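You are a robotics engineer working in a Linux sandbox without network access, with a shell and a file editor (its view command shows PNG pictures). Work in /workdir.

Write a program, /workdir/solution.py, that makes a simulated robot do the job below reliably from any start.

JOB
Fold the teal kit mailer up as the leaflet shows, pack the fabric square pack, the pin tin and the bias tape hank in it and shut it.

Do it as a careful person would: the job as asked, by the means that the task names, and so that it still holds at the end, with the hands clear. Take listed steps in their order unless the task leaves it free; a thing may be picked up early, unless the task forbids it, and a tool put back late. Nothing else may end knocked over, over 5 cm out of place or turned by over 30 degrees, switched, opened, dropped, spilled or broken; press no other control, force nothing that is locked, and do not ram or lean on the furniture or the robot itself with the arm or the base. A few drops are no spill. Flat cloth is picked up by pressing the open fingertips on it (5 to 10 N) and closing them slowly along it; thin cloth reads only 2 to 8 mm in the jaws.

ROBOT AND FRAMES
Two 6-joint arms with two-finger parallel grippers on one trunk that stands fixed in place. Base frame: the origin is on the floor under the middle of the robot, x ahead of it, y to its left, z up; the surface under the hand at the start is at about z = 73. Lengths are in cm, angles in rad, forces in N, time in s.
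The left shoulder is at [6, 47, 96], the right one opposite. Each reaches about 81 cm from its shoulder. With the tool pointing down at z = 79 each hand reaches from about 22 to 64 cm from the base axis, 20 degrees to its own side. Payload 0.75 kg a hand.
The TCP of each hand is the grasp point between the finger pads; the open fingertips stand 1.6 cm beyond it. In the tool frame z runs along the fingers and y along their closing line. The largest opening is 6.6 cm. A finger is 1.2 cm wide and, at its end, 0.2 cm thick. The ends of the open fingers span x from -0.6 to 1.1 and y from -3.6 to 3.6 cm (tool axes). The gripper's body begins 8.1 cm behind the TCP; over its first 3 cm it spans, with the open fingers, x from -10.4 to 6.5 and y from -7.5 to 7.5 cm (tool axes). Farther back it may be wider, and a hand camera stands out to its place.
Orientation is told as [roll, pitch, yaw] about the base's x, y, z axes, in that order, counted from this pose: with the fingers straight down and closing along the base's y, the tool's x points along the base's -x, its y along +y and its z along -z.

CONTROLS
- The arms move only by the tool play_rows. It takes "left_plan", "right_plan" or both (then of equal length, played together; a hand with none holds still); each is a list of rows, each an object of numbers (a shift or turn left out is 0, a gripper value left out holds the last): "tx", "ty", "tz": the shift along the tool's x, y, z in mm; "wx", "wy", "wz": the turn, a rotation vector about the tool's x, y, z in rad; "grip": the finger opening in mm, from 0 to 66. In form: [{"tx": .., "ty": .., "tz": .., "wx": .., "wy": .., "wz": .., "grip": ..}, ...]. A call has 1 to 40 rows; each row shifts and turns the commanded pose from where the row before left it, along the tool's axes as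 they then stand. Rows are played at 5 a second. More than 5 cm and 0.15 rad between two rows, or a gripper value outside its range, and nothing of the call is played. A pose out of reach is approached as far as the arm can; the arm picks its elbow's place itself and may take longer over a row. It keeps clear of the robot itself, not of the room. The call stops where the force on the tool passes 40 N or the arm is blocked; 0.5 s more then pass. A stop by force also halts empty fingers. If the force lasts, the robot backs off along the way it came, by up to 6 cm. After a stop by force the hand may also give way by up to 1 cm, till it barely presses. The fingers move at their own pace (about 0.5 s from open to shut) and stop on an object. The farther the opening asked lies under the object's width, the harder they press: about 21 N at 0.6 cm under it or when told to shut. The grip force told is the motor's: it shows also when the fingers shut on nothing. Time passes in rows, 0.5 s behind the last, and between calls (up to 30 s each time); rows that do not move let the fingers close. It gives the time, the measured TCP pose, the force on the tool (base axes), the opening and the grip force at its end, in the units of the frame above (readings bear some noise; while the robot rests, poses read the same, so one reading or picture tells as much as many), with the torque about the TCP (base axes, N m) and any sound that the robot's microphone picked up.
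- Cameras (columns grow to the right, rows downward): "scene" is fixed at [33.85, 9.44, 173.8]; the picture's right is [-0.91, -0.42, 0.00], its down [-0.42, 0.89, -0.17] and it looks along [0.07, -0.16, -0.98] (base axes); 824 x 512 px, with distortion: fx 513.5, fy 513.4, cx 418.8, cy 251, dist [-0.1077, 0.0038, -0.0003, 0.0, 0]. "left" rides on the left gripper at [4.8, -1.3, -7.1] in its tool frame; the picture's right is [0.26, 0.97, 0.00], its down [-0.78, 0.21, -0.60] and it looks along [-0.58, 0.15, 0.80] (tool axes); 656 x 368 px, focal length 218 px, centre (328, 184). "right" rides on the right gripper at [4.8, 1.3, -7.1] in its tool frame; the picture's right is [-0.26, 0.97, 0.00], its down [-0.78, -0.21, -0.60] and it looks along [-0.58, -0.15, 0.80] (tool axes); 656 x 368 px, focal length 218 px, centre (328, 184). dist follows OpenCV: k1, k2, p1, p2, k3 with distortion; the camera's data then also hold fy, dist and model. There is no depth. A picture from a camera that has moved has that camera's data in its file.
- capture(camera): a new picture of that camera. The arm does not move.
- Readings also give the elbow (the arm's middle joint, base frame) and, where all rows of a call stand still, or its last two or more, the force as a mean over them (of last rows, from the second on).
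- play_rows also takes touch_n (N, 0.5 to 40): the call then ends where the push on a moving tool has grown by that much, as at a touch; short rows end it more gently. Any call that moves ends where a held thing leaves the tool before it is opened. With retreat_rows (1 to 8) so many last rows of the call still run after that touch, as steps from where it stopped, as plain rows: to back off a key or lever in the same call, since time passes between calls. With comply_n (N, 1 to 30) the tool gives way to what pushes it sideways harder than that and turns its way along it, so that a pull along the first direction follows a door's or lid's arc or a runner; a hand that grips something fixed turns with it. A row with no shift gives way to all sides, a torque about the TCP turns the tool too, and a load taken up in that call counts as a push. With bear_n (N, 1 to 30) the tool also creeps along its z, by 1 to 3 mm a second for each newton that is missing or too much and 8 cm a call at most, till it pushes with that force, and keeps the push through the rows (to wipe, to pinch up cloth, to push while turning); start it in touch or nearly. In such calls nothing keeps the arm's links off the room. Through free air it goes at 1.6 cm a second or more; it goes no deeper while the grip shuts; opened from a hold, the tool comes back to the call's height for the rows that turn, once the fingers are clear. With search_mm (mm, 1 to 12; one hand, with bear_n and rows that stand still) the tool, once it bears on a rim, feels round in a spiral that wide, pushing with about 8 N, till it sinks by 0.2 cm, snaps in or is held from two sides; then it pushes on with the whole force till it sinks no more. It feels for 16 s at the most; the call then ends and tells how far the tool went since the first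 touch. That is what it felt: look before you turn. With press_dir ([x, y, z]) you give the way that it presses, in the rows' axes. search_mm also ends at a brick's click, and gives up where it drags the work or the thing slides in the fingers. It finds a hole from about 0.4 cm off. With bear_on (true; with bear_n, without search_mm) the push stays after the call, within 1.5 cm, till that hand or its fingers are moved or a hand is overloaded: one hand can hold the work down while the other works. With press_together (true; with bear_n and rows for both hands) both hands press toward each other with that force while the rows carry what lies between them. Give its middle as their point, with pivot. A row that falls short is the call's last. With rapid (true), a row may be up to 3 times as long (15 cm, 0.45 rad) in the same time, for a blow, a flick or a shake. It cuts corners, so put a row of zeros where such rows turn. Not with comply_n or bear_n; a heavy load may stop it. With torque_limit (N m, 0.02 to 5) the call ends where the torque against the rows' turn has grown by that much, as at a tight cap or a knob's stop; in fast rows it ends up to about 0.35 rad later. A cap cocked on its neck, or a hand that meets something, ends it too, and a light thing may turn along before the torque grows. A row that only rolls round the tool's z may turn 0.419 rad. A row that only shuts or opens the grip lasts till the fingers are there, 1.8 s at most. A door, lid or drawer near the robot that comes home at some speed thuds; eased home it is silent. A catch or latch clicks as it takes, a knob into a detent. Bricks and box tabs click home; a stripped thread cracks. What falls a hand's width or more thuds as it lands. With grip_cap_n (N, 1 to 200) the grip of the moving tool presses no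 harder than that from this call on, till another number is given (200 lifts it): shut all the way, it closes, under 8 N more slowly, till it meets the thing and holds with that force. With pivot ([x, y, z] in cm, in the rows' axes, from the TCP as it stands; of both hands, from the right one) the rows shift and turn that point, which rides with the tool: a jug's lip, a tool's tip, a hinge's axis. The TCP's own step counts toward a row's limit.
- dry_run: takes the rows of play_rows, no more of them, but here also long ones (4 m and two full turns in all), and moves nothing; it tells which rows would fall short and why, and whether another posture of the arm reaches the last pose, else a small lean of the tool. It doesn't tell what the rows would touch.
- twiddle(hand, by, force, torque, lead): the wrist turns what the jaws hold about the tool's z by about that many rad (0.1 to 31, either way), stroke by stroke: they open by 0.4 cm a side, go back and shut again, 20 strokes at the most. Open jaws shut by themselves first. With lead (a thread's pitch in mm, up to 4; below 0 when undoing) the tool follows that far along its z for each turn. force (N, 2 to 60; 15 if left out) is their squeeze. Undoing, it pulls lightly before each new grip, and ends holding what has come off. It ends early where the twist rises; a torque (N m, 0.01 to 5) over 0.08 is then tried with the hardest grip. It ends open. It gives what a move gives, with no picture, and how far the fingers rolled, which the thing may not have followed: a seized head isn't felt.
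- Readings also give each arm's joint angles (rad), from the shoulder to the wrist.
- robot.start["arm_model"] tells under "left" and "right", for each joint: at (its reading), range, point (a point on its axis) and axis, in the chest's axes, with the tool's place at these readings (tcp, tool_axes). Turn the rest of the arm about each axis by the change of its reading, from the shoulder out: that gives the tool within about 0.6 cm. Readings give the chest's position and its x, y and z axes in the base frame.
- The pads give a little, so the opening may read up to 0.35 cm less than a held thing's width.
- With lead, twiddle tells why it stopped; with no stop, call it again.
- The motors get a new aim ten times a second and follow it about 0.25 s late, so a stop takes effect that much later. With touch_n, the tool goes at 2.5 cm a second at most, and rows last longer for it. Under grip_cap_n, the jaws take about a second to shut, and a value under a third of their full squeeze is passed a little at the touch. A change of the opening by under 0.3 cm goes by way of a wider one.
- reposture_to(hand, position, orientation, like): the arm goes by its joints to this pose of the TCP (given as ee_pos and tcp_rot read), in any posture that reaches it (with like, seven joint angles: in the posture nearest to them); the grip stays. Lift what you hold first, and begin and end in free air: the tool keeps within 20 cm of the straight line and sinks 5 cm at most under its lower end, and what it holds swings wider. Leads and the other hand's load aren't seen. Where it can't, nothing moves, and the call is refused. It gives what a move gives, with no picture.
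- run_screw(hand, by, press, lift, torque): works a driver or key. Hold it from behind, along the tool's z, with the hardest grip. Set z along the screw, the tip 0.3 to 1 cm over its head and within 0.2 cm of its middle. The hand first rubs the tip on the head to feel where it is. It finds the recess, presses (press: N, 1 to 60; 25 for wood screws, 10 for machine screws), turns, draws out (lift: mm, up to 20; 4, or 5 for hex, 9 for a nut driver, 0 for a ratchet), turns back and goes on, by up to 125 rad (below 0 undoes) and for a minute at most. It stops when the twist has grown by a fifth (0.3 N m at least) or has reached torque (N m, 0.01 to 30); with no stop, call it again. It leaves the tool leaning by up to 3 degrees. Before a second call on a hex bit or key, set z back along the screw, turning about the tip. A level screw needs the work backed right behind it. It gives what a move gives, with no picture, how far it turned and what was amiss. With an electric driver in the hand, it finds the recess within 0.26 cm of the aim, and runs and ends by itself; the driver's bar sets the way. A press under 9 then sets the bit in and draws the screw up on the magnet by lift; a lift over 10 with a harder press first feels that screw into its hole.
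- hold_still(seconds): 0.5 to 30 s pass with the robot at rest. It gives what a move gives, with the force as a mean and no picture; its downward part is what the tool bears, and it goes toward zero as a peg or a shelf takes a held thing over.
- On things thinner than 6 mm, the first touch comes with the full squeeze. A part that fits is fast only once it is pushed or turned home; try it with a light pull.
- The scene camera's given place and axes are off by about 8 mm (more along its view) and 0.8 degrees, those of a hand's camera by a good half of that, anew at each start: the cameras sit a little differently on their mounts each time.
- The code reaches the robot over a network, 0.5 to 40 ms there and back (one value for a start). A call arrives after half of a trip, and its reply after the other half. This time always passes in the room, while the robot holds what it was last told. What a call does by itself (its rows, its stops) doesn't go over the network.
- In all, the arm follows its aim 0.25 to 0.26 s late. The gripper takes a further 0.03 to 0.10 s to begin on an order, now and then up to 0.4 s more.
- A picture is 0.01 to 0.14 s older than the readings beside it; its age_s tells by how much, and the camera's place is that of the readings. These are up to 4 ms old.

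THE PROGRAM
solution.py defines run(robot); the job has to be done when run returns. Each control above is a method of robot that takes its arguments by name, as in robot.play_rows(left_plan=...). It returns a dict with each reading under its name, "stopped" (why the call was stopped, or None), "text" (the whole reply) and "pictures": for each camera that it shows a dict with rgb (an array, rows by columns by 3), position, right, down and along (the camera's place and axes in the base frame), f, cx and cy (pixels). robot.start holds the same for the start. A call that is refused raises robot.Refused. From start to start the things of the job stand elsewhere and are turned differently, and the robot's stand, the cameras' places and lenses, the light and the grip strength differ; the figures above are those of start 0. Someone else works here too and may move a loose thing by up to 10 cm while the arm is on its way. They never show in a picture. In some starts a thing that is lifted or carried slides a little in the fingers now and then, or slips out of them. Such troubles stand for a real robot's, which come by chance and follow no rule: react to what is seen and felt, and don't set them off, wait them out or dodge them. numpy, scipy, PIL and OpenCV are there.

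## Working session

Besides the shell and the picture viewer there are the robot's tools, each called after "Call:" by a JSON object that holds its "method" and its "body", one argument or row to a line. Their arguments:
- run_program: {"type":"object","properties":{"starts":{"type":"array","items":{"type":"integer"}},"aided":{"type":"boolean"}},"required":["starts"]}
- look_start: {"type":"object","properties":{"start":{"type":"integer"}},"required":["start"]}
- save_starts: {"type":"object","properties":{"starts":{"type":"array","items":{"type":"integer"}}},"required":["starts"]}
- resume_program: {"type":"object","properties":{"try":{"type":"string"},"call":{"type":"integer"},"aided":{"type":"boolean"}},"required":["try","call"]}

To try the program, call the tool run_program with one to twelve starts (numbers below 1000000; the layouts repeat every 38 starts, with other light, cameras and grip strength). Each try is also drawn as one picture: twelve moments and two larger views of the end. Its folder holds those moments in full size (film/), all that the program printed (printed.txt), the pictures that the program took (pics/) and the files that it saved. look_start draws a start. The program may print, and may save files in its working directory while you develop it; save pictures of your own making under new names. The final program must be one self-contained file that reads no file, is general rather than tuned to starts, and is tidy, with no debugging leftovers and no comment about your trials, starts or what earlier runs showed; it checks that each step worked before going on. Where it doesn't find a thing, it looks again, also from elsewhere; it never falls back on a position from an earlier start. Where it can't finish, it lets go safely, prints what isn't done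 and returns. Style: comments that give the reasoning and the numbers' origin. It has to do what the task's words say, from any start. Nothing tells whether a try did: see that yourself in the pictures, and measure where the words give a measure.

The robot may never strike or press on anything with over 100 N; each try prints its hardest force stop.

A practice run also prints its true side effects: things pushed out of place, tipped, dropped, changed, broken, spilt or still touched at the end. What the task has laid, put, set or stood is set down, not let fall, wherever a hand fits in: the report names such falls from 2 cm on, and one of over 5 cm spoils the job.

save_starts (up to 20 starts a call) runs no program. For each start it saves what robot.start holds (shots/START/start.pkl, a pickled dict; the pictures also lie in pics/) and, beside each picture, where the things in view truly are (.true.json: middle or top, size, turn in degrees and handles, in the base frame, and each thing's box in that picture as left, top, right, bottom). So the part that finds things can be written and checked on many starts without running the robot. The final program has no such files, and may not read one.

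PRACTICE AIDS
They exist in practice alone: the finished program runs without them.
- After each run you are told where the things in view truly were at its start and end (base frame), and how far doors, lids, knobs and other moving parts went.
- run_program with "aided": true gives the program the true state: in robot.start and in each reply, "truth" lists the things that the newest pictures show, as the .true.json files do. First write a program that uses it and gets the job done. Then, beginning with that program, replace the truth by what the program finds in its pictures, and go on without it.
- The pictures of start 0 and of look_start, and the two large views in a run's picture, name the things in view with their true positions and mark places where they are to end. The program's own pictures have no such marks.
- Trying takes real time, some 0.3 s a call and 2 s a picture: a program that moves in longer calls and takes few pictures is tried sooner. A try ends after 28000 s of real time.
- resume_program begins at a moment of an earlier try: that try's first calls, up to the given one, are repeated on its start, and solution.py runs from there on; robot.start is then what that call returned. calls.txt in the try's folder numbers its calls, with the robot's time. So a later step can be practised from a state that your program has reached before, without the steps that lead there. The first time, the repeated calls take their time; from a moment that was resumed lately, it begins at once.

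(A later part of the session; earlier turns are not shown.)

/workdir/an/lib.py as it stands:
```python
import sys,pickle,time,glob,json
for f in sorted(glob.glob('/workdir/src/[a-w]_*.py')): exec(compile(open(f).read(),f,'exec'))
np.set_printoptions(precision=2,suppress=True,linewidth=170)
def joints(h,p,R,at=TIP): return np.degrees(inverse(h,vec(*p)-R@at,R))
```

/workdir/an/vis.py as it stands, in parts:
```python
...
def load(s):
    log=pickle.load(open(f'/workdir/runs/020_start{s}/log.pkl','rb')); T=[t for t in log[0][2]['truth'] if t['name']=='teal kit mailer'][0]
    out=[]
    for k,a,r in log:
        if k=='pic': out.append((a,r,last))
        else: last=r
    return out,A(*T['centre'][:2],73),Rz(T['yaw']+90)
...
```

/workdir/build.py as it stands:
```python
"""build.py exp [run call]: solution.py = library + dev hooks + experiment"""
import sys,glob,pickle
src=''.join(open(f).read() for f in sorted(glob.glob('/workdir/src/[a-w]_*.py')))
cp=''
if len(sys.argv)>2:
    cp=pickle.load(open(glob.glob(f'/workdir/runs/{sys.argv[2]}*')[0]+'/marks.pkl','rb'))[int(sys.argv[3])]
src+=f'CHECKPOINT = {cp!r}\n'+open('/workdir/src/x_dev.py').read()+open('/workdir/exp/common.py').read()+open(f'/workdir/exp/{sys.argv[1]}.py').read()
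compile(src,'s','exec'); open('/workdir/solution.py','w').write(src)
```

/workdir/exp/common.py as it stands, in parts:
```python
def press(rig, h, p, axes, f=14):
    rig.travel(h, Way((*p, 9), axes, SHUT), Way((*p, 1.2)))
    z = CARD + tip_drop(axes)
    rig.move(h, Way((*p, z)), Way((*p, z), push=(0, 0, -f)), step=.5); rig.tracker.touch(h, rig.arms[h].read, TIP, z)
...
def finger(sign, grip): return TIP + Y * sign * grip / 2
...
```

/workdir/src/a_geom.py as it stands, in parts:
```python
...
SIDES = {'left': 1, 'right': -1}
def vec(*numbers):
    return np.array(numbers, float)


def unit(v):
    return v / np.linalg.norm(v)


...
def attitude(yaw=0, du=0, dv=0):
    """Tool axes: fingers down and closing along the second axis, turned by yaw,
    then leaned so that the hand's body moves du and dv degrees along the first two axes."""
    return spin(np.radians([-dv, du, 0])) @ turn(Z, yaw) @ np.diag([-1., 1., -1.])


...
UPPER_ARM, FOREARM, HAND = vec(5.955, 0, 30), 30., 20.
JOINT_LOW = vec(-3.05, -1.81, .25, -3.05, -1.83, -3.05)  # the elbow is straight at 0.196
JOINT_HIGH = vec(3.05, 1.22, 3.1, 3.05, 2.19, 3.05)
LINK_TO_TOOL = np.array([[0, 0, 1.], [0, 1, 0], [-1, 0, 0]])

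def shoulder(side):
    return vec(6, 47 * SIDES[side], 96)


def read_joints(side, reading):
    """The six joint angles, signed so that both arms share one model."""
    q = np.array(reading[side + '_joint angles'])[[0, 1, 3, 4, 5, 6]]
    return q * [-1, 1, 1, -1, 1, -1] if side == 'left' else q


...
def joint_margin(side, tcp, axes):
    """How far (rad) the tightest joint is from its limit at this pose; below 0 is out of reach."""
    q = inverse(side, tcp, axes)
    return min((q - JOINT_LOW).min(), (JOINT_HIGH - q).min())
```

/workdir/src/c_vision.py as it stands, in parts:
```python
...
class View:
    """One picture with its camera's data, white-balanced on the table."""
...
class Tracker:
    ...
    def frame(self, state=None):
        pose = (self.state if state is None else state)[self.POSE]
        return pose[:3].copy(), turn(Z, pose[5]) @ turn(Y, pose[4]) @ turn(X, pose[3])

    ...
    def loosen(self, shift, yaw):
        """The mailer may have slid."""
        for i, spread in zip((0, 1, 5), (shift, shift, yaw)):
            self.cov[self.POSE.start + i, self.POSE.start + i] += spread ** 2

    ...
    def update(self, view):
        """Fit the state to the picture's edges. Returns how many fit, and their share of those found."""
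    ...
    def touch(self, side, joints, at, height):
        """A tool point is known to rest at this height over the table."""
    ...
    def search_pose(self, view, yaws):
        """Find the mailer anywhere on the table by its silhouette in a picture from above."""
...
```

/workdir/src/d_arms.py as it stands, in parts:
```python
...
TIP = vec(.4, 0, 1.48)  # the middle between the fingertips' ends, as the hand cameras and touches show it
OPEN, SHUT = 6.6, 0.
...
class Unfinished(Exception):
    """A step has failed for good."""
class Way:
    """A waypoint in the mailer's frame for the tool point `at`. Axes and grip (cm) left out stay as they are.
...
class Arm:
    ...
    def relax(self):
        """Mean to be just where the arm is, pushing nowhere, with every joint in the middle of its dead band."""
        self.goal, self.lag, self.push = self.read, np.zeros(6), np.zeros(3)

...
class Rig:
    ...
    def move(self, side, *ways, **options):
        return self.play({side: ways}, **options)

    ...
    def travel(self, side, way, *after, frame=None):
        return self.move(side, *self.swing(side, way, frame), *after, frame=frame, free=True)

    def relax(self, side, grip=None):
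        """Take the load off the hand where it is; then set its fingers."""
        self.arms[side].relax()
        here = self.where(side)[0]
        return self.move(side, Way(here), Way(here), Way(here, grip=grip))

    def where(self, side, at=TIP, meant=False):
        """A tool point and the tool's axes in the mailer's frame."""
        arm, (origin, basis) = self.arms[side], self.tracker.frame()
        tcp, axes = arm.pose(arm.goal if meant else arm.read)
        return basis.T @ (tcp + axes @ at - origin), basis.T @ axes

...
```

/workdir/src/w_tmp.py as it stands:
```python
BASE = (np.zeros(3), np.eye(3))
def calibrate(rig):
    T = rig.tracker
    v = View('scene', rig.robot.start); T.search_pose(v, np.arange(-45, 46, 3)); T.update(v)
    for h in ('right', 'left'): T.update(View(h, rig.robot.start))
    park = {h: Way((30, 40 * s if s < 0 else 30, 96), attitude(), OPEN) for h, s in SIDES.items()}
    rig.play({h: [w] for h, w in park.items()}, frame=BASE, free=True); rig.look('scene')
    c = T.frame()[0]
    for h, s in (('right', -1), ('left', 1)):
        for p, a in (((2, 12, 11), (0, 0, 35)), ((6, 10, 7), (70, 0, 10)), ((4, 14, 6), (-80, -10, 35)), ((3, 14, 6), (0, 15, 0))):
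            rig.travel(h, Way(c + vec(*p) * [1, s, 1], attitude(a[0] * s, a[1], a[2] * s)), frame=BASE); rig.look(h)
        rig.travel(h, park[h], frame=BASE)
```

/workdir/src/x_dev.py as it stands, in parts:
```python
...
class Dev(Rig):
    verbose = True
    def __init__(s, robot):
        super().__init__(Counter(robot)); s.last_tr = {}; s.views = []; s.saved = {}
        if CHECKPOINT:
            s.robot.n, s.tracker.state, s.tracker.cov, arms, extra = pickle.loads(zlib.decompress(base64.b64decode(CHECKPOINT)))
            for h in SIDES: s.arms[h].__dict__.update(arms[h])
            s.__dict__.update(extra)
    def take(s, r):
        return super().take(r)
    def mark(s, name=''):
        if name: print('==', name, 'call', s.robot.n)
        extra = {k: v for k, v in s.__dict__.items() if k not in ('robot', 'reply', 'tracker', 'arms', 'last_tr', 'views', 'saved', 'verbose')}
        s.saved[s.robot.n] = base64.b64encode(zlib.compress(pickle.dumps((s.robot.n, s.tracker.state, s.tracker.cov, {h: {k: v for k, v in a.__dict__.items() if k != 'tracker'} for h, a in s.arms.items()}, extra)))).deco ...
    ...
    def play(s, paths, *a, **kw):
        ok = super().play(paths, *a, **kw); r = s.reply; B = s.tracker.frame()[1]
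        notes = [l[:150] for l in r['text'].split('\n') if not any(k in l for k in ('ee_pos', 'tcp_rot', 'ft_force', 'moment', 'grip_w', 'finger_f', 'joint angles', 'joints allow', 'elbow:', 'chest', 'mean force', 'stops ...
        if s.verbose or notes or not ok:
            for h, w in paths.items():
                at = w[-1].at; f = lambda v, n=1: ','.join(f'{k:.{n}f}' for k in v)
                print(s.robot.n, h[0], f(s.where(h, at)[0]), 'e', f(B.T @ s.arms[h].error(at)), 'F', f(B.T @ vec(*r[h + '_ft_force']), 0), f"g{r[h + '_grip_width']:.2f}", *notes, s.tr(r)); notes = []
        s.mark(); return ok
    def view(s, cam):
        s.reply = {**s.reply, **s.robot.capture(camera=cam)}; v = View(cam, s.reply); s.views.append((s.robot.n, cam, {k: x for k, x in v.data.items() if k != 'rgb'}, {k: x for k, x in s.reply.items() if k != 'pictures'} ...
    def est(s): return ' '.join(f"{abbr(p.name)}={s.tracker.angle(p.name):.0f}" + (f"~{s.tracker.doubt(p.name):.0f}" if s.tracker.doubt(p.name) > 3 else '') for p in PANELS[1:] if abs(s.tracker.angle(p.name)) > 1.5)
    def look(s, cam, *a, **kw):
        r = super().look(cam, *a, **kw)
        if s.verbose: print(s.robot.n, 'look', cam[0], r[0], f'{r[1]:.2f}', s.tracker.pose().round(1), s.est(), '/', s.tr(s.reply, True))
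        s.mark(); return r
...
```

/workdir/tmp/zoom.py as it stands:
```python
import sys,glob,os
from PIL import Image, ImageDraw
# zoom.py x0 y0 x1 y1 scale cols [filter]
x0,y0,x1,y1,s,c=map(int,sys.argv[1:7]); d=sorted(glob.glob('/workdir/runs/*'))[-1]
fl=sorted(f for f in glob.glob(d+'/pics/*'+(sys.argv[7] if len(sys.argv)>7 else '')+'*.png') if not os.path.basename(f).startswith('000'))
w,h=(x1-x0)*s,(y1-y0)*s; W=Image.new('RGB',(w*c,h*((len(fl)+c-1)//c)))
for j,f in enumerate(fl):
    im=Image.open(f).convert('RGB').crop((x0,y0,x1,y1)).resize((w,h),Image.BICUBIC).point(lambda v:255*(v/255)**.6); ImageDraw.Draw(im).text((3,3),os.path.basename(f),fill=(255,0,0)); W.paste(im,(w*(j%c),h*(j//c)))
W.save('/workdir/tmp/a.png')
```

Call:
{"method": "resume_program", "body": {
  "try": "027_start15",
  "call": 20,
  "aided": true
}}

```text
start 15: the program ran to its end; ended at 63 s after 11 calls; force stops 0; side effects: none; picture: runs/031_start15/film.png
truly, at the start (base frame, cm): teal kit mailer middle [39.4, -20.1, 73.1], turned -85.0 degrees; fabric square pack middle [52.7, 18.8, 74.2], turned -165.0 degrees; teal kit mailer inside top [39.8, -20.0, 73.3], turned -85.0 degrees; pin tin middle [53.8, 11.0, 74.2], turned -174.0 degrees; bias tape hank middle [55.9, 3.8, 74.2], turned -166.0 degrees; teal kit mailer left front ear middle [29.9, -9.3, 73.1], turned to -0.0 degrees (shut 90.0, open 0.0); teal kit mailer front wall middle [30.7, -20.8, 73.1], turned to 0.0 degrees (shut 90.0, open 0.0); teal kit mailer left outer wall middle [38.4, -7.6, 73.1], turned to -0.0 degrees (shut 90.0, open 0.0); teal kit mailer left wall top middle [38.1, -4.1, 73.1], turned to 0.0 degrees (shut 90.0, open 0.0); teal kit mailer left inner wall middle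 [37.8, -0.7, 73.1], turned to 0.0 degrees (shut 90.0, open 0.0); teal kit mailer left back ear middle [47.1, -7.9, 73.1], turned to 0.0 degrees (shut 90.0, open 0.0); teal kit mailer back wall middle [48.2, -19.3, 73.1], turned to -0.0 degrees (shut 90.0, open 0.0); teal kit mailer right front ear middle [31.7, -32.2, 73.1], turned to -0.0 degrees (shut 90.0, open 0.0); teal kit mailer right outer wall middle [40.5, -32.5, 73.1], turned to -0.0 degrees (shut 90.0, open 0.0); teal kit mailer right wall top middle [40.8, -36.0, 73.1], turned to 0.0 degrees (shut 90.0, open 0.0); teal kit mailer right back ear middle [49.0, -30.8, 73.1], turned to 0.0 degrees (shut 90.0, open 0.0)
truly, at the end (base frame, cm): teal kit mailer middle [40.2, -20.0, 73.2], turned -85.0 degrees; fabric square pack middle [52.7, 18.8, 74.2], turned -165.0 degrees; teal kit mailer inside top [40.6, -19.9, 73.3], turned -85.0 degrees; pin tin middle [53.8, 11.0, 74.2], turned -174.0 degrees; bias tape hank middle [55.9, 3.8, 74.2], turned -166.0 degrees; teal kit mailer front wall middle [31.5, -20.8, 73.2], turned to -0.0 degrees (shut 90.0, open 0.0); teal kit mailer right front ear middle [32.6, -32.2, 73.2], turned to 0.0 degrees (shut 90.0, open 0.0); teal kit mailer back wall middle [49.0, -19.2, 73.2], turned to 0.0 degrees (shut 90.0, open 0.0); teal kit mailer left outer wall middle [39.1, -7.5, 73.2], turned to 0.0 degrees (shut 90.0, open 0.0); teal kit mailer left back ear middle [47.8, -7.7, 73.2], turned to 0.0 degrees (shut 90.0, open 0.0); teal kit mailer left front ear middle [30.5, -9.3, 73.2], turned to 0.0 degrees (shut 90.0, open 0.0); teal kit mailer right outer wall middle [41.3, -32.4, 73.2], turned to 0.0 degrees (shut 90.0, open 0.0); teal kit mailer left wall top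 middle [38.8, -4.1, 73.2], turned to 0.0 degrees (shut 90.0, open 0.0); teal kit mailer lid middle [57.6, -18.4, 73.1], turned to -0.0 degrees (shut 90.0, open 0.0); teal kit mailer right wall top middle [41.6, -35.9, 73.2], turned to 0.0 degrees (shut 90.0, open 0.0); teal kit mailer left lid wing middle [56.7, -7.9, 73.2], turned to 0.0 degrees (shut 90.0, open 0.0)
truly, parts that move: teal kit mailer left front ear turns from 90 (shut) to 0 (open) degrees: -0 at the start, -0 to -0 on the way, 0 at the end; teal kit mailer front wall turns from 90 (shut) to 0 (open) degrees: 0 at the start, 0 to 0 on the way, -0 at the end; teal kit mailer left outer wall turns from 90 (shut) to 0 (open) degrees: -0 at the start, -0 to -0 on the way, 0 at the end; teal kit mailer left wall top turns from 90 (shut) to 0 (open) degrees: 0 at the start, 0 to 0 on the way, 0 at the end; teal kit mailer left inner wall turns from 90 (shut) to 0 (open) degrees: 0 at the start, 0 to 0 on the way, 0 at the end; teal kit mailer left back ear turns from 90 (shut) to 0 (open) degrees: 0 at the start, 0 to 0 on the way, 0 at the end; teal kit mailer back wall turns from 90 (shut) to 0 (open) degrees: -0 at the start, -0 to -0 on the way, 0 at the end; teal kit mailer right front ear turns from 90 (shut) to 0 (open) degrees: -0 at the start, -0 to -0 on the way, 0 at the end
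== calibrated call 20
21 l 3.3,3.2,8.7 e 0.0,0.0,-0.0 F -10,16,2 g0.00 left hand out of reach, approached as far as the arm can: row 18 (row 18: joint 2 at its end (1 is at the shoulder); short by 0.7 cm and 0.0 rad) |39.4 -20.1 0.0 y5 t0| 
22 l 3.7,2.4,9.7 e -0.0,0.0,0.0 F 3,-3,2 g0.00 left hand out of reach, approached as far as the arm can: row 4 (row 4: joint 2 at its end (1 is at the shoulder); short by 0.6 cm and 0.0 rad) 
23 r -12.3,-3.1,2.2 e -0.0,-0.1,0.2 F 2,1,4 g6.60 
24 look r 121 0.96 [ 40.7 -20.1   4.5]  / |39.4 -20.1 0.0 y5 t0| 
25 r -12.3,-3.1,0.8 e -0.0,-0.1,-0.0 F 2,0,5 g6.60 
26 r -12.5,-3.3,0.2 e -0.2,-0.3,0.4 F -9,-9,22 g6.60 
27 r -9.3,-3.3,0.4 e -0.1,0.0,-0.0 F -3,-3,1 g4.60 |39.8 -20.0 0.0 y5 t0| 
caught [ 0.31 -0.3   0.17]
29 r -8.6,-3.2,5.0 e 0.3,0.1,-0.1 F -1,1,-6 g4.60 |40.2 -20.0 0.1 y5 t0| 
30 r -12.6,-3.0,3.5 e 0.2,-0.0,-0.0 F 2,0,4 g4.60 
31 look r 35 0.70 [ 40.8 -20.1   4.5]  / |40.2 -20.0 0.1 y5 t0|
```

```bash
cd /workdir; python - <<'E'
s=open('/workdir/src/x_dev.py').read()
s=s.replace("        s.mark(); return ok\n","        s.mark()\n        if not ok and s.strict: raise Unfinished('short')\n        return ok\n").replace("    verbose = True\n","    verbose = strict = True\n")
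open('/workdir/src/x_dev.py','w').write(s)
E
python build.py e7
```

```text
(no output)
```

Call:
{"method": "run_program", "body": {
  "starts": [12],
  "aided": true
}}

```text
start 12: the program ran to its end; ended at 41 s after 18 calls; force stops 1, the hardest at 40 N; side effects: none; picture: runs/032_start12/film.png
truly, at the start (base frame, cm): teal kit mailer middle [38.2, -12.3, 73.1], turned -102.0 degrees; fabric square pack middle [55.6, 26.0, 74.2], turned 121.0 degrees; teal kit mailer inside top [38.6, -12.4, 73.3], turned -102.0 degrees; pin tin middle [48.5, 22.8, 74.2], turned 112.0 degrees; bias tape hank middle [42.2, 18.7, 74.2], turned 120.0 degrees; teal kit mailer front wall middle [29.6, -10.5, 73.1], turned to 0.0 degrees (shut 90.0, open 0.0); notions tray middle [49.0, 22.6, 73.6], turned 117.0 degrees; teal kit mailer left front ear middle [32.1, 0.7, 73.1], turned to -0.0 degrees (shut 90.0, open 0.0); teal kit mailer left outer wall middle [40.8, -0.1, 73.1], turned to -0.0 degrees (shut 90.0, open 0.0); teal kit mailer right front ear middle [27.3, -21.7, 73.1], turned to -0.0 degrees (shut 90.0, open 0.0); teal kit mailer left inner wall middle [42.3, 6.6, 73.1], turned to 0.0 degrees (shut 90.0, open 0.0); teal kit mailer back wall middle [46.8, -14.2, 73.1], turned to -0.0 degrees (shut 90.0, open 0.0); teal kit mailer right outer wall middle [35.5, -24.6, 73.1], turned to -0.0 degrees (shut 90.0, open 0.0); teal kit mailer left wall top middle [41.6, 3.3, 73.1], turned to 0.0 degrees (shut 90.0, open 0.0); teal kit mailer left back ear middle [49.1, -2.9, 73.1], turned to 0.0 degrees (shut 90.0, open 0.0); teal kit mailer right wall top middle [34.8, -28.0, 73.1], turned to 0.0 degrees (shut 90.0, open 0.0)
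truly, at the end (base frame, cm): teal kit mailer middle [38.2, -12.3, 73.1], turned -102.0 degrees; fabric square pack middle [55.6, 26.0, 74.2], turned 121.0 degrees; teal kit mailer inside top [38.6, -12.4, 73.3], turned -102.0 degrees; pin tin middle [48.5, 22.8, 74.2], turned 112.0 degrees; bias tape hank middle [42.2, 18.7, 74.2], turned 120.0 degrees; teal kit mailer left outer wall middle [40.8, -0.1, 73.1], turned to -0.0 degrees (shut 90.0, open 0.0); teal kit mailer left wall top middle [41.6, 3.3, 73.1], turned to 0.0 degrees (shut 90.0, open 0.0); teal kit mailer left inner wall middle [42.3, 6.6, 73.1], turned to 0.0 degrees (shut 90.0, open 0.0); teal kit mailer left back ear middle [49.1, -2.9, 73.1], turned to 0.0 degrees (shut 90.0, open 0.0); teal kit mailer left front ear middle [32.1, 0.7, 73.1], turned to -0.0 degrees (shut 90.0, open 0.0); teal kit mailer back wall middle [46.8, -14.2, 73.1], turned to -0.0 degrees (shut 90.0, open 0.0); teal kit mailer left lid wing middle [57.5, -5.7, 73.1], turned to 0.0 degrees (shut 90.0, open 0.0); teal kit mailer front wall middle [29.6, -10.5, 73.1], turned to 0.0 degrees (shut 90.0, open 0.0); teal kit mailer lid middle [55.2, -16.0, 73.1], turned to -0.0 degrees (shut 90.0, open 0.0); notions tray middle [49.0, 22.6, 73.6], turned 117.0 degrees; teal kit mailer right inner wall middle [34.1, -31.3, 73.1], turned to 0.0 degrees (shut 90.0, open 0.0)
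truly, parts that move: teal kit mailer front wall turns from 90 (shut) to 0 (open) degrees: 0 at the start, 0 to 0 on the way, 0 at the end; teal kit mailer left front ear turns from 90 (shut) to 0 (open) degrees: -0 at the start, -0 to -0 on the way, -0 at the end; teal kit mailer left outer wall turns from 90 (shut) to 0 (open) degrees: -0 at the start, -0 to -0 on the way, -0 at the end; teal kit mailer right front ear turns from 90 (shut) to 0 (open) degrees: -0 at the start, -0 to -0 on the way, -0 at the end; teal kit mailer left inner wall turns from 90 (shut) to 0 (open) degrees: 0 at the start, 0 to 0 on the way, 0 at the end; teal kit mailer back wall turns from 90 (shut) to 0 (open) degrees: -0 at the start, -0 to -0 on the way, -0 at the end; teal kit mailer right outer wall turns from 90 (shut) to 0 (open) degrees: -0 at the start, -0 to -0 on the way, -0 at the end; teal kit mailer left wall top turns from 90 (shut) to 0 (open) degrees: 0 at the start, 0 to 0 on the way, 0 at the end
18 l 0.3,13.7,8.0 e 0.0,0.0,0.0 F 7,-6,-1 g6.63 stopped in row 17 (left hand): the force on the tool passed its limit at 40 N (the readings are from after the stop); the commanded pose is now the me |38.2 -12.3 0.0 y-12 t0| 
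UNFINISHED short
```

```bash
cd /workdir; cat runs/032_start12/calls.txt | tail -7; cd an; python - <<'E'
from lib import *
h='left'; c=vec(39,-12.3,73)
for p,a in (((2, 12, 11), (0, 0, 35)), ((6, 10, 7), (70, 0, 10)), ((4, 14, 6), (-80, -10, 35)), ((3, 14, 6), (0, 15, 0))): print(joints(h,c+vec(*p),attitude(*a)))
V=pickle.load(open('../runs/032_start12/views.pkl','rb'))
for v in V: print(v[0],v[1],np.degrees(read_joints('left',v[3])))
E
```

```text
12 26.9 s play_rows
13 26.9 s capture
14 30.3 s play_rows
15 30.3 s capture
16 36.9 s play_rows
17 36.9 s capture
18 41.3 s play_rows
[-44.66  38.48  79.73 -37.52  42.06 -20.65]
[ -49.11   66.05   27.1    -6.64   79.33 -118.31]
[-44.84  39.93  88.53 -43.23  25.02  70.6 ]
[-47.2   75.07  11.89 -11.24 103.12 -48.79]
2 scene [-35.98  -8.82 116.48  -1.38  72.08 -34.49]
4 right [-35.98  -8.82 116.6   -1.38  72.08 -34.49]
6 right [-35.98  -8.82 116.71  -1.38  72.08 -34.49]
8 right [-35.92  -8.88 116.83  -1.38  72.08 -34.49]
10 right [-35.92  -9.   116.83  -1.38  72.02 -34.49]
13 left [-46.41  37.41  81.3  -38.67  40.91 -20.51]
15 left [ -49.62   63.6    31.68   -8.59   76.32 -117.28]
17 left [-45.49  39.02  89.9  -44.98  22.92  71.79]
```

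View /workdir/runs/032_start12/film.png

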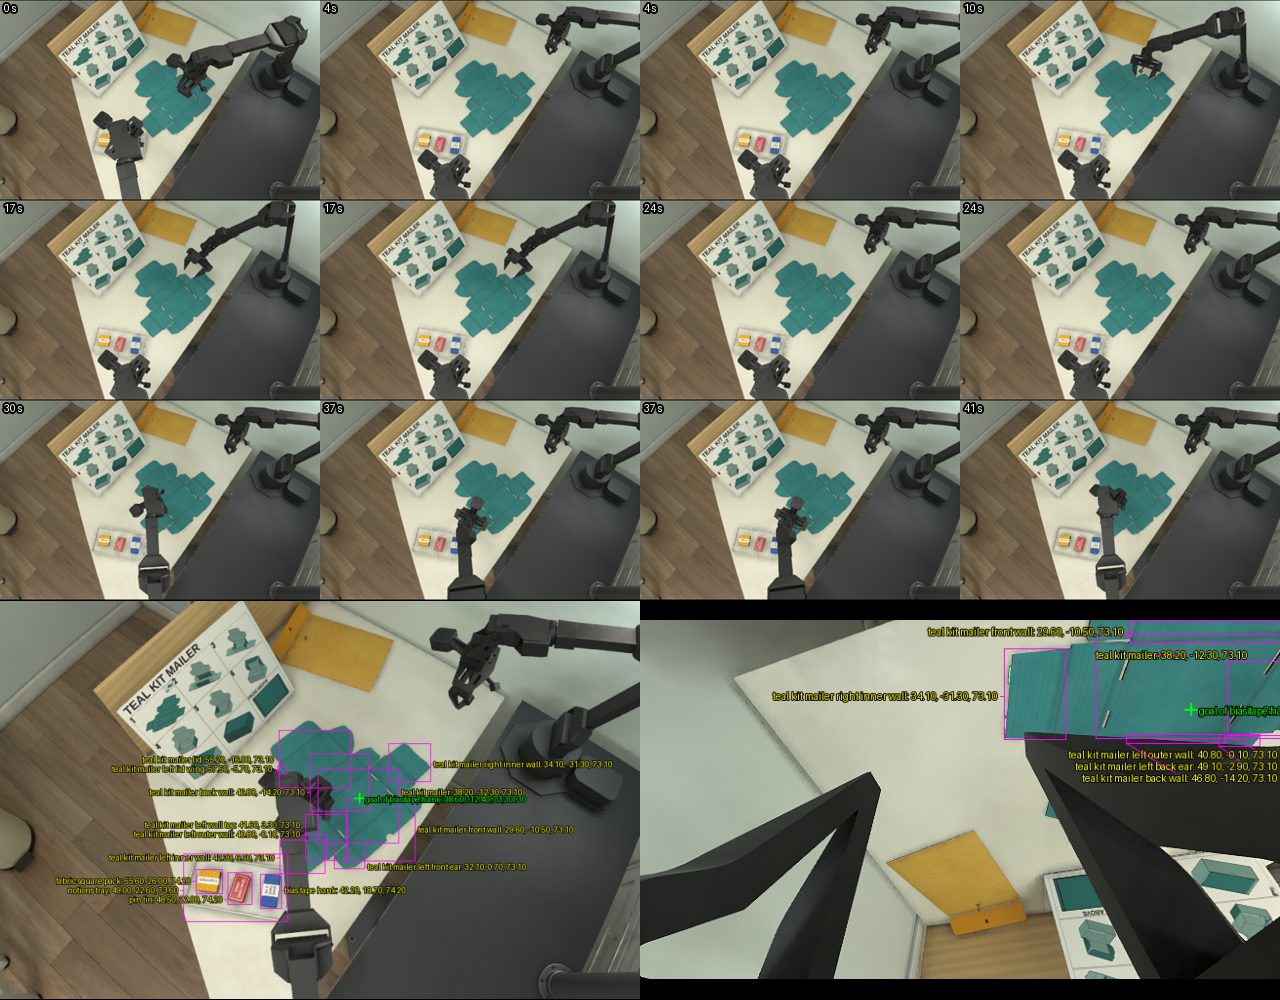

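```bash
cd /workdir; python - <<'E'
s=open('src/a_geom.py').read()
s=s.replace('''JOINT_LOW = vec(-3.05, -1.81, .25, -3.05, -1.83, -3.05)  # the elbow is straight at 0.196
JOINT_HIGH = vec(3.05, 1.22, 3.1, 3.05, 2.19, 3.05)
''','''# The usable ranges. Near the straight elbow (0.196) and wrist (0) small moves need wild joint turns,
# and the shoulder keeps 0.05 in reserve for pressing.
JOINT_LOW = vec(-3., -1.8, .55, -3., .2, -3.)
JOINT_HIGH = vec(3., 1.17, 3.05, 3., 2.15, 3.)
''')
open('src/a_geom.py','w').write(s)
open('src/w_tmp.py','w').write('''
BASE = (np.zeros(3), np.eye(3))
def calibrate(rig):
    T = rig.tracker
    v = View('scene', rig.robot.start); T.search_pose(v, np.arange(-45, 46, 3)); T.update(v)
    for h in ('right', 'left'): T.update(View(h, rig.robot.start))
    park = {h: Way((30, 40 * s if s < 0 else 30, 96), attitude(), OPEN) for h, s in SIDES.items()}
    rig.play({h: [w] for h, w in park.items()}, frame=BASE, free=True); rig.look('scene')
    c = T.frame()[0]
    for h, s in (('right', -1), ('left', 1)):
        for p, a in (((2, 12, 11), (0, 0, 35)), ((6, 10, 7), (70, 0, 10)), ((4, 14, 6), (-80, -10, 35)), ((3, 14, 6), (0, 15, 0))):
            R = attitude(a[0] * s, a[1], a[2] * s); q = c + vec(*p) * [1, s, 1]
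            while joint_margin(h, q - R @ TIP, R) < .1 and np.linalg.norm((q - shoulder(h))[:2]) > 45: q = q + unit((shoulder(h) - q) * [1, 1, 0])
            rig.travel(h, Way(q, R), frame=BASE); rig.look(h)
        rig.travel(h, park[h], frame=BASE)
''')
s=open('exp/common.py').read()
s=s.replace("rig.travel(h, Way((*p, 9), axes, SHUT), Way((*p, 1.2)))","rig.travel(h, Way(vec(*p, 3) - 7 * axes[:, 2], axes, SHUT), Way((*p, 1.3)))")
open('exp/common.py','w').write(s)
E
python build.py e7
```

```text
(no output)
```

Call:
{"method": "run_program", "body": {
  "starts": [12],
  "aided": true
}}

```text
start 12: the program ran to its end; ended at 63 s after 31 calls; force stops 0; side effects: kit box is still touched; picture: runs/033_start12/film.png
truly, at the start (base frame, cm): teal kit mailer middle [38.2, -12.3, 73.1], turned -102.0 degrees; fabric square pack middle [55.6, 26.0, 74.2], turned 121.0 degrees; teal kit mailer inside top [38.6, -12.4, 73.3], turned -102.0 degrees; pin tin middle [48.5, 22.8, 74.2], turned 112.0 degrees; bias tape hank middle [42.2, 18.7, 74.2], turned 120.0 degrees; teal kit mailer front wall middle [29.6, -10.5, 73.1], turned to 0.0 degrees (shut 90.0, open 0.0); notions tray middle [49.0, 22.6, 73.6], turned 117.0 degrees; teal kit mailer left front ear middle [32.1, 0.7, 73.1], turned to -0.0 degrees (shut 90.0, open 0.0); teal kit mailer left outer wall middle [40.8, -0.1, 73.1], turned to -0.0 degrees (shut 90.0, open 0.0); teal kit mailer right front ear middle [27.3, -21.7, 73.1], turned to -0.0 degrees (shut 90.0, open 0.0); teal kit mailer left inner wall middle [42.3, 6.6, 73.1], turned to 0.0 degrees (shut 90.0, open 0.0); teal kit mailer back wall middle [46.8, -14.2, 73.1], turned to -0.0 degrees (shut 90.0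, open 0.0); teal kit mailer right outer wall middle [35.5, -24.6, 73.1], turned to -0.0 degrees (shut 90.0, open 0.0); teal kit mailer left wall top middle [41.6, 3.3, 73.1], turned to 0.0 degrees (shut 90.0, open 0.0); teal kit mailer left back ear middle [49.1, -2.9, 73.1], turned to 0.0 degrees (shut 90.0, open 0.0); teal kit mailer right wall top middle [34.8, -28.0, 73.1], turned to 0.0 degrees (shut 90.0, open 0.0)
truly, at the end (base frame, cm): teal kit mailer middle [38.2, -12.3, 73.1], turned -102.0 degrees; fabric square pack middle [55.6, 26.0, 74.2], turned 121.0 degrees; teal kit mailer inside top [38.6, -12.4, 73.3], turned -102.0 degrees; pin tin middle [48.5, 22.8, 74.2], turned 112.0 degrees; bias tape hank middle [42.2, 18.7, 74.2], turned 120.0 degrees; teal kit mailer front wall middle [29.6, -10.5, 73.2], turned to -0.0 degrees (shut 90.0, open 0.0); teal kit mailer back wall middle [46.8, -14.2, 73.2], turned to 0.1 degrees (shut 90.0, open 0.0); teal kit mailer left back ear middle [49.1, -2.9, 73.2], turned to 0.0 degrees (shut 90.0, open 0.0); teal kit mailer left outer wall middle [40.8, -0.1, 73.1], turned to 0.0 degrees (shut 90.0, open 0.0); teal kit mailer left wall top middle [41.5, 3.3, 73.2], turned to -0.0 degrees (shut 90.0, open 0.0); teal kit mailer lid middle [55.3, -16.0, 73.2], turned to 0.0 degrees (shut 90.0, open 0.0); teal kit mailer left front ear middle [32.1, 0.7, 73.2], turned to 0.0 degrees (shut 90.0, open 0.0); teal kit mailer left lid wing middle [57.5, -5.7, 73.2], turned to 0.0 degrees (shut 90.0, open 0.0); teal kit mailer right outer wall middle [35.6, -24.6, 73.2], turned to 0.1 degrees (shut 90.0, open 0.0); teal kit mailer right back ear middle [44.3, -25.4, 73.2], turned to 0.0 degrees (shut 90.0, open 0.0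); teal kit mailer left inner wall middle [42.3, 6.6, 73.2], turned to -0.0 degrees (shut 90.0, open 0.0)
truly, parts that move: teal kit mailer front wall turns from 90 (shut) to 0 (open) degrees: 0 at the start, 0 to 0.1 on the way, -0 at the end; teal kit mailer left front ear turns from 90 (shut) to 0 (open) degrees: -0 at the start, -0 to -0 on the way, 0 at the end; teal kit mailer left outer wall turns from 90 (shut) to 0 (open) degrees: -0 at the start, -0 to -0 on the way, 0 at the end; teal kit mailer right front ear turns from 90 (shut) to 0 (open) degrees: -0 at the start, -0 to -0 on the way, -0 at the end; teal kit mailer left inner wall turns from 90 (shut) to 0 (open) degrees: 0 at the start, 0 to 0 on the way, -0 at the end; teal kit mailer back wall turns from 90 (shut) to 0 (open) degrees: -0 at the start, -0 to 0.1 on the way, 0.1 at the end; teal kit mailer right outer wall turns from 90 (shut) to 0 (open) degrees: -0 at the start, -0 to 0.1 on the way, 0.1 at the end; teal kit mailer left wall top turns from 90 (shut) to 0 (open) degrees: 0 at the start, 0 to 0 on the way, -0 at the end
== calibrated call 20
21 l 3.7,2.5,1.5 e 0.2,0.0,0.2 F -14,10,5 g0.01 |38.2 -12.3 0.0 y-12 t0| 
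22 l 3.6,2.4,0.3 e 0.1,-0.1,-0.1 F -0,0,21 g0.01 
23 r -12.3,-3.0,2.5 e -0.0,-0.0,0.4 F 1,2,3 g6.59 
24 look r 99 0.98 [ 37.9 -12.1 -12. ]  / |38.2 -12.3 0.0 y-12 t0| 
25 r -12.3,-3.1,0.9 e -0.1,-0.1,0.1 F 1,2,3 g6.59 
26 r -12.5,-3.4,0.2 e -0.3,-0.4,0.3 F -5,-13,20 g6.59 
27 r -9.4,-3.3,0.4 e -0.2,0.1,-0.0 F -3,-4,2 g4.63 
caught [ 0.15 -0.29  0.15]
29 r -8.5,-3.4,4.7 e 0.6,-0.1,-0.5 F -1,-1,-6 g4.62 
30 r -12.9,-2.7,3.3 e -0.1,0.3,-0.2 F 1,2,3 g4.62 
31 look r 94 1.00 [ 38.  -12.1 -11.9]  / |38.2 -12.3 0.0 y-12 t0|
```

```bash
cd /workdir; cat > exp/e8.py <<'E'
def experiment(rig):
    h = 'right'
    press(rig, 'left', (3.5, 2.5), attitude(0, -5, 47), 16)
    for lean, dv, g in ((6, 0, 3.6), (14, 0, 4.)):
        R = attitude(90, -lean, dv); at = finger(1, 6.6); W = lambda q, **k: Way(q, at=at, **k)
        s = vec(-12.05, -3, 0)
        rig.travel(h, W(s + 3 * Z, axes=R, grip=6.6), W(s + 2 * Z)); rig.tracker.loosen(.3, 1); rig.look(h); rig.move(h, W(s + .8 * Z), free=True)
        rig.move(h, W(s), step=.3); rig.view(h); rig.tracker.touch(h, rig.arms[h].read, at, .02)
        rig.relax(h, g); at = finger(1, g); rig.view(h); print(rig.where(h, at)[0])
        q = rig.where(h, at, True)[0]
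        for z in (.2, .4, .7, 1.2): rig.move(h, W(q + z * Z + .1 * X), step=.25); rig.view(h)
        rig.move(h, W(s + 1.5 * Z - X))
E
python build.py e8 033 20
```

```text
(no output)
```

Call:
{"method": "resume_program", "body": {
  "try": "033_start12",
  "call": 20,
  "aided": true
}}

```text
start 12: the program ran to its end; ended at 71 s after 34 calls; force stops 0; side effects: kit box is still touched; picture: runs/034_start12/film.png
truly, at the start (base frame, cm): teal kit mailer middle [38.2, -12.3, 73.1], turned -102.0 degrees; fabric square pack middle [55.6, 26.0, 74.2], turned 121.0 degrees; teal kit mailer inside top [38.6, -12.4, 73.3], turned -102.0 degrees; pin tin middle [48.5, 22.8, 74.2], turned 112.0 degrees; bias tape hank middle [42.2, 18.7, 74.2], turned 120.0 degrees; teal kit mailer front wall middle [29.6, -10.5, 73.1], turned to 0.0 degrees (shut 90.0, open 0.0); notions tray middle [49.0, 22.6, 73.6], turned 117.0 degrees; teal kit mailer left front ear middle [32.1, 0.7, 73.1], turned to -0.0 degrees (shut 90.0, open 0.0); teal kit mailer left outer wall middle [40.8, -0.1, 73.1], turned to -0.0 degrees (shut 90.0, open 0.0); teal kit mailer right front ear middle [27.3, -21.7, 73.1], turned to -0.0 degrees (shut 90.0, open 0.0); teal kit mailer left inner wall middle [42.3, 6.6, 73.1], turned to 0.0 degrees (shut 90.0, open 0.0); teal kit mailer back wall middle [46.8, -14.2, 73.1], turned to -0.0 degrees (shut 90.0, open 0.0); teal kit mailer right outer wall middle [35.5, -24.6, 73.1], turned to -0.0 degrees (shut 90.0, open 0.0); teal kit mailer left wall top middle [41.6, 3.3, 73.1], turned to 0.0 degrees (shut 90.0, open 0.0); teal kit mailer left back ear middle [49.1, -2.9, 73.1], turned to 0.0 degrees (shut 90.0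, open 0.0); teal kit mailer right wall top middle [34.8, -28.0, 73.1], turned to 0.0 degrees (shut 90.0, open 0.0)
truly, at the end (base frame, cm): teal kit mailer middle [38.8, -12.5, 73.1], turned -100.0 degrees; fabric square pack middle [55.6, 26.0, 74.2], turned 121.0 degrees; teal kit mailer inside top [39.2, -12.5, 73.3], turned -100.0 degrees; pin tin middle [48.5, 22.8, 74.2], turned 112.0 degrees; bias tape hank middle [42.2, 18.7, 74.2], turned 120.0 degrees; teal kit mailer front wall middle [30.1, -10.9, 73.2], turned to -0.0 degrees (shut 90.0, open 0.0); teal kit mailer back wall middle [47.5, -14.0, 73.2], turned to 0.1 degrees (shut 90.0, open 0.0); teal kit mailer left back ear middle [49.3, -2.6, 73.2], turned to 0.0 degrees (shut 90.0, open 0.0); teal kit mailer left outer wall middle [40.9, -0.1, 73.2], turned to 0.1 degrees (shut 90.0, open 0.0); teal kit mailer right front ear middle [28.2, -22.3, 73.2], turned to 0.0 degrees (shut 90.0, open 0.0); teal kit mailer left wall top middle [41.5, 3.3, 73.2], turned to -0.0 degrees (shut 90.0, open 0.0); teal kit mailer lid middle [56.0, -15.5, 73.2], turned to -0.1 degrees (shut 90.0, open 0.0); teal kit mailer left front ear middle [32.2, 0.4, 73.2], turned to 0.0 degrees (shut 90.0, open 0.0); teal kit mailer left lid wing middle [57.8, -5.1, 73.2], turned to 0.0 degrees (shut 90.0, open 0.0); teal kit mailer right outer wall middle [36.6, -24.8, 73.2], turned to 0.6 degrees (shut 90.0, open 0.0); teal kit mailer right back ear middle [45.3, -25.3, 73.2], turned to 0.4 degrees (shut 90.0, open 0.0)
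truly, parts that move: teal kit mailer front wall turns from 90 (shut) to 0 (open) degrees: 0 at the start, 0 to 0.1 on the way, -0 at the end; teal kit mailer left front ear turns from 90 (shut) to 0 (open) degrees: -0 at the start, -0 to -0 on the way, 0 at the end; teal kit mailer left outer wall turns from 90 (shut) to 0 (open) degrees: -0 at the start, -0 to 0.2 on the way, 0.1 at the end; teal kit mailer right front ear turns from 90 (shut) to 0 (open) degrees: -0 at the start, -0 to -0 on the way, 0 at the end; teal kit mailer left inner wall turns from 90 (shut) to 0 (open) degrees: 0 at the start, 0 to 0 on the way, -0 at the end; teal kit mailer back wall turns from 90 (shut) to 0 (open) degrees: -0 at the start, -0 to 0.1 on the way, 0.1 at the end; teal kit mailer right outer wall turns from 90 (shut) to 0 (open) degrees: -0 at the start, -0 to 0.6 on the way, 0.6 at the end; teal kit mailer left wall top turns from 90 (shut) to 0 (open) degrees: 0 at the start, 0 to 0 on the way, -0 at the end
21 l 3.7,2.5,1.5 e 0.2,0.0,0.2 F -13,9,6 g0.04 |38.2 -12.3 0.0 y-12 t0| 
22 l 3.8,2.5,0.3 e 0.3,0.0,-0.2 F 13,-9,17 g0.04 
23 r -12.0,-3.1,2.3 e 0.0,-0.1,0.3 F -1,-7,4 g6.59 
24 look r 102 0.98 [ 37.9 -12.1 -12. ]  / |38.2 -12.3 0.0 y-12 t0| 
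25 r -12.1,-3.0,0.9 e -0.0,0.0,0.1 F 1,2,3 g6.59 
26 r -12.1,-3.1,0.1 e -0.1,-0.1,0.1 F -1,-6,12 g6.59 
28 r -9.6,-2.9,0.4 e -0.8,0.2,-0.0 F -5,-3,2 g3.66 |38.5 -12.4 0.0 y-11 t0| 
[-11.41  -2.93   0.21]
30 r -11.3,-2.9,0.3 e -0.8,0.2,-0.1 F -5,0,-6 g3.65 
32 r -10.5,-3.0,0.6 e -0.0,0.1,-0.0 F 1,1,-6 g3.63 
34 r -10.5,-3.0,0.9 e 0.0,0.1,-0.0 F -1,1,-5 g3.63 
36 r -10.4,-2.9,1.4 e 0.2,0.2,-0.1 F -0,1,-6 g3.63 
38 r -13.1,-2.8,1.3 e -0.1,0.2,-0.2 F 2,9,-5 g3.63 
39 r -12.0,-2.8,2.0 e 0.0,0.2,-0.0 F 0,2,5 g6.58 
40 look r 120 0.98 [ 38.3 -12.2 -11. ]  / |38.5 -12.4 0.0 y-11 t0| 
41 r -12.1,-2.8,0.7 e -0.1,0.2,-0.1 F 0,2,4 g6.58 
42 r -12.0,-3.1,0.1 e 0.1,-0.1,0.1 F -1,0,5 g6.58 
44 r -9.0,-3.1,0.8 e -0.2,-0.0,-0.0 F -1,0,-2 g3.98 |38.8 -12.5 0.0 y-10 t0| 
[-10.93  -3.1    0.37]
46 r -10.6,-3.2,0.6 e -0.0,-0.1,0.1 F -2,1,-7 g3.98 
48 r -10.6,-3.0,0.9 e 0.0,0.0,0.1 F 2,3,-6 g3.98 
50 r -10.4,-3.0,1.2 e 0.2,0.0,0.1 F -0,3,-7 g3.98 
52 r -10.4,-3.1,1.8 e 0.2,0.0,0.2 F 2,7,-6 g3.98 
54 r -12.7,-3.2,1.5 e 0.0,-0.0,-0.0 F 2,9,-5 g3.98 right hand out of reach, approached as far as the arm can: row 1 (row 1: the arm would meet the robot's body; short by 0.4 cm and 0.0 rad) 
UNFINISHED short
```

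```bash
cd /workdir; python tmp/zoom.py 345 95 445 185 3 7
```

```text
(no output)
```

View /workdir/tmp/a.png

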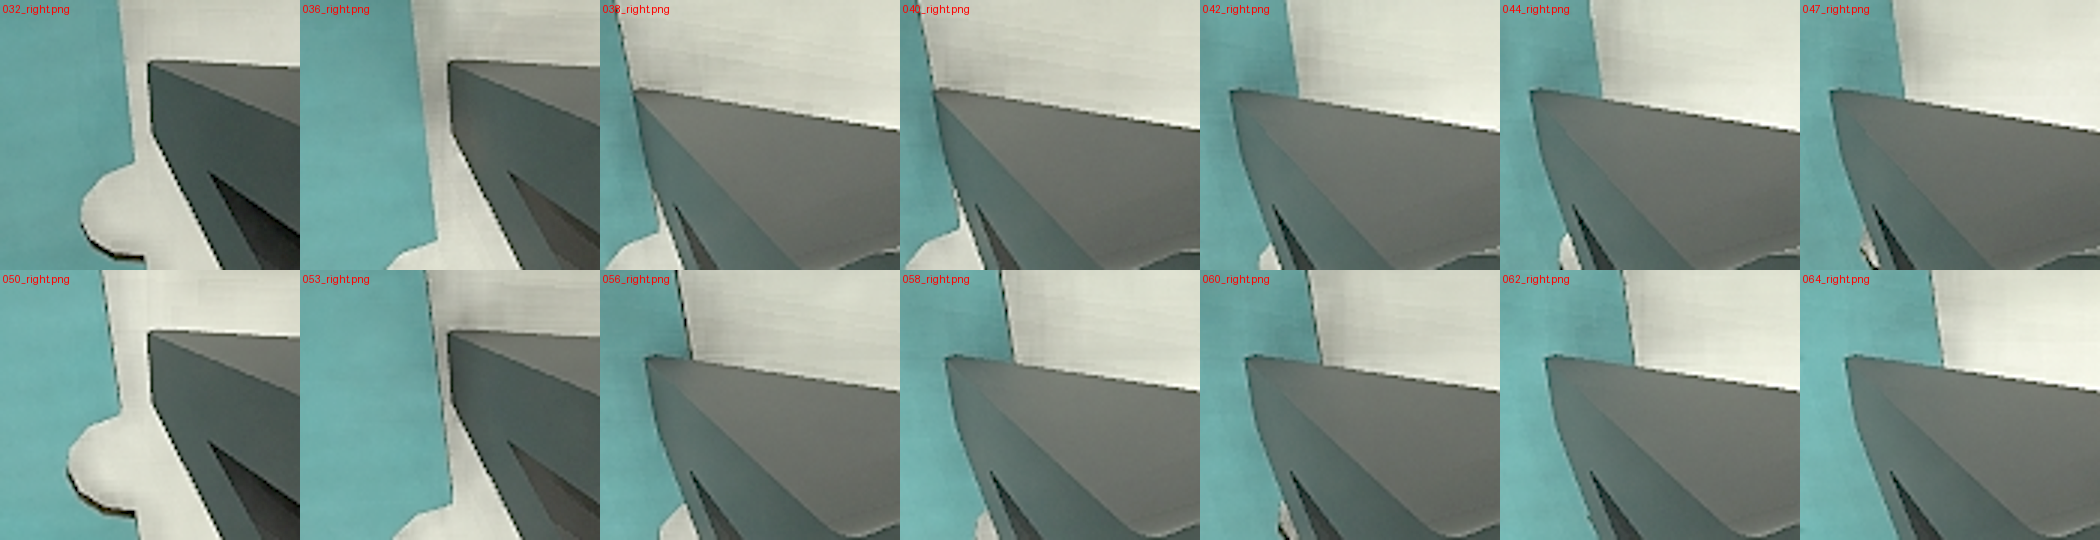

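```bash
cd /workdir; cat > exp/e8.py <<'E'
def trial(rig, name, edge, n, R, g, relax, step=.25):
    h = 'right'; n = vec(*n, 0); k = -np.sign(n @ R[:, 1]); at = finger(k, 6.6); W = lambda q, **k: Way(q, at=at, **k); p = vec(*edge, 0); o = []
    def st():
        d = rig.where(h, at)[0] - p; T = [t for t in rig.reply['truth'] if t['name'].endswith(name)]
        o.append(f"({d @ n:.2f} {d[2]:.2f} F{rig.tracker.frame()[1] @ n @ vec(*rig.reply['right_ft_force']):.0f} {T[0]['now'] if T else '?'})")
    rig.travel(h, W(p + 5 * Z, axes=R, grip=6.6), W(p + 2 * Z)); rig.tracker.loosen(.4, 2); rig.look(h); s = p - .25 * n; rig.move(h, W(s + .8 * Z), free=True)
    rig.move(h, W(s - .05 * Z), step=.3); rig.tracker.touch(h, rig.arms[h].read, at, .02); st()
    if relax: rig.relax(h, g)
    else: rig.move(h, Way(rig.where(h, TIP, True)[0] - .15 * Z, grip=g))
    at = finger(k, g); st()
    q = rig.where(h, at, True)[0]; q[2] = 0
    for z in (.5, 1.): rig.move(h, W(q + z * Z + .1 * n), step=step); st()
    print(name, k, g, relax, *o)
    rig.move(h, W(s + 1.5 * Z, grip=g), W(s + 1.5 * Z + n * 1.5, grip=6.6), W(s + 6 * Z + n))
def experiment(rig):
    rig.verbose = False; rig.strict = False
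    press(rig, 'left', (3.5, 2.5), attitude(0, -5, 47), 18)
    trial(rig, 'right back ear', (8.2, -14.13), (0, 1), attitude(0, 0, -7), 4.6, True)
    trial(rig, 'right back ear', (8.2, -14.13), (0, 1), attitude(0, 0, -18), 4.6, False)
    trial(rig, 'right outer wall', (0, -22.37), (0, 1), attitude(0, 0, -7), 4.6, True)
    trial(rig, 'front wall', (-11.85, 3), (1, 0), attitude(-90, -8, 0), 4.6, True)
    trial(rig, 'front wall', (-11.85, 3), (1, 0), attitude(-90, -10, 0), 4., False)
    trial(rig, 'front wall', (-11.85, 3), (1, 0), attitude(-90, -10, 0), 4., False, 1)
E
python build.py e8 033 20
```

```text
(no output)
```

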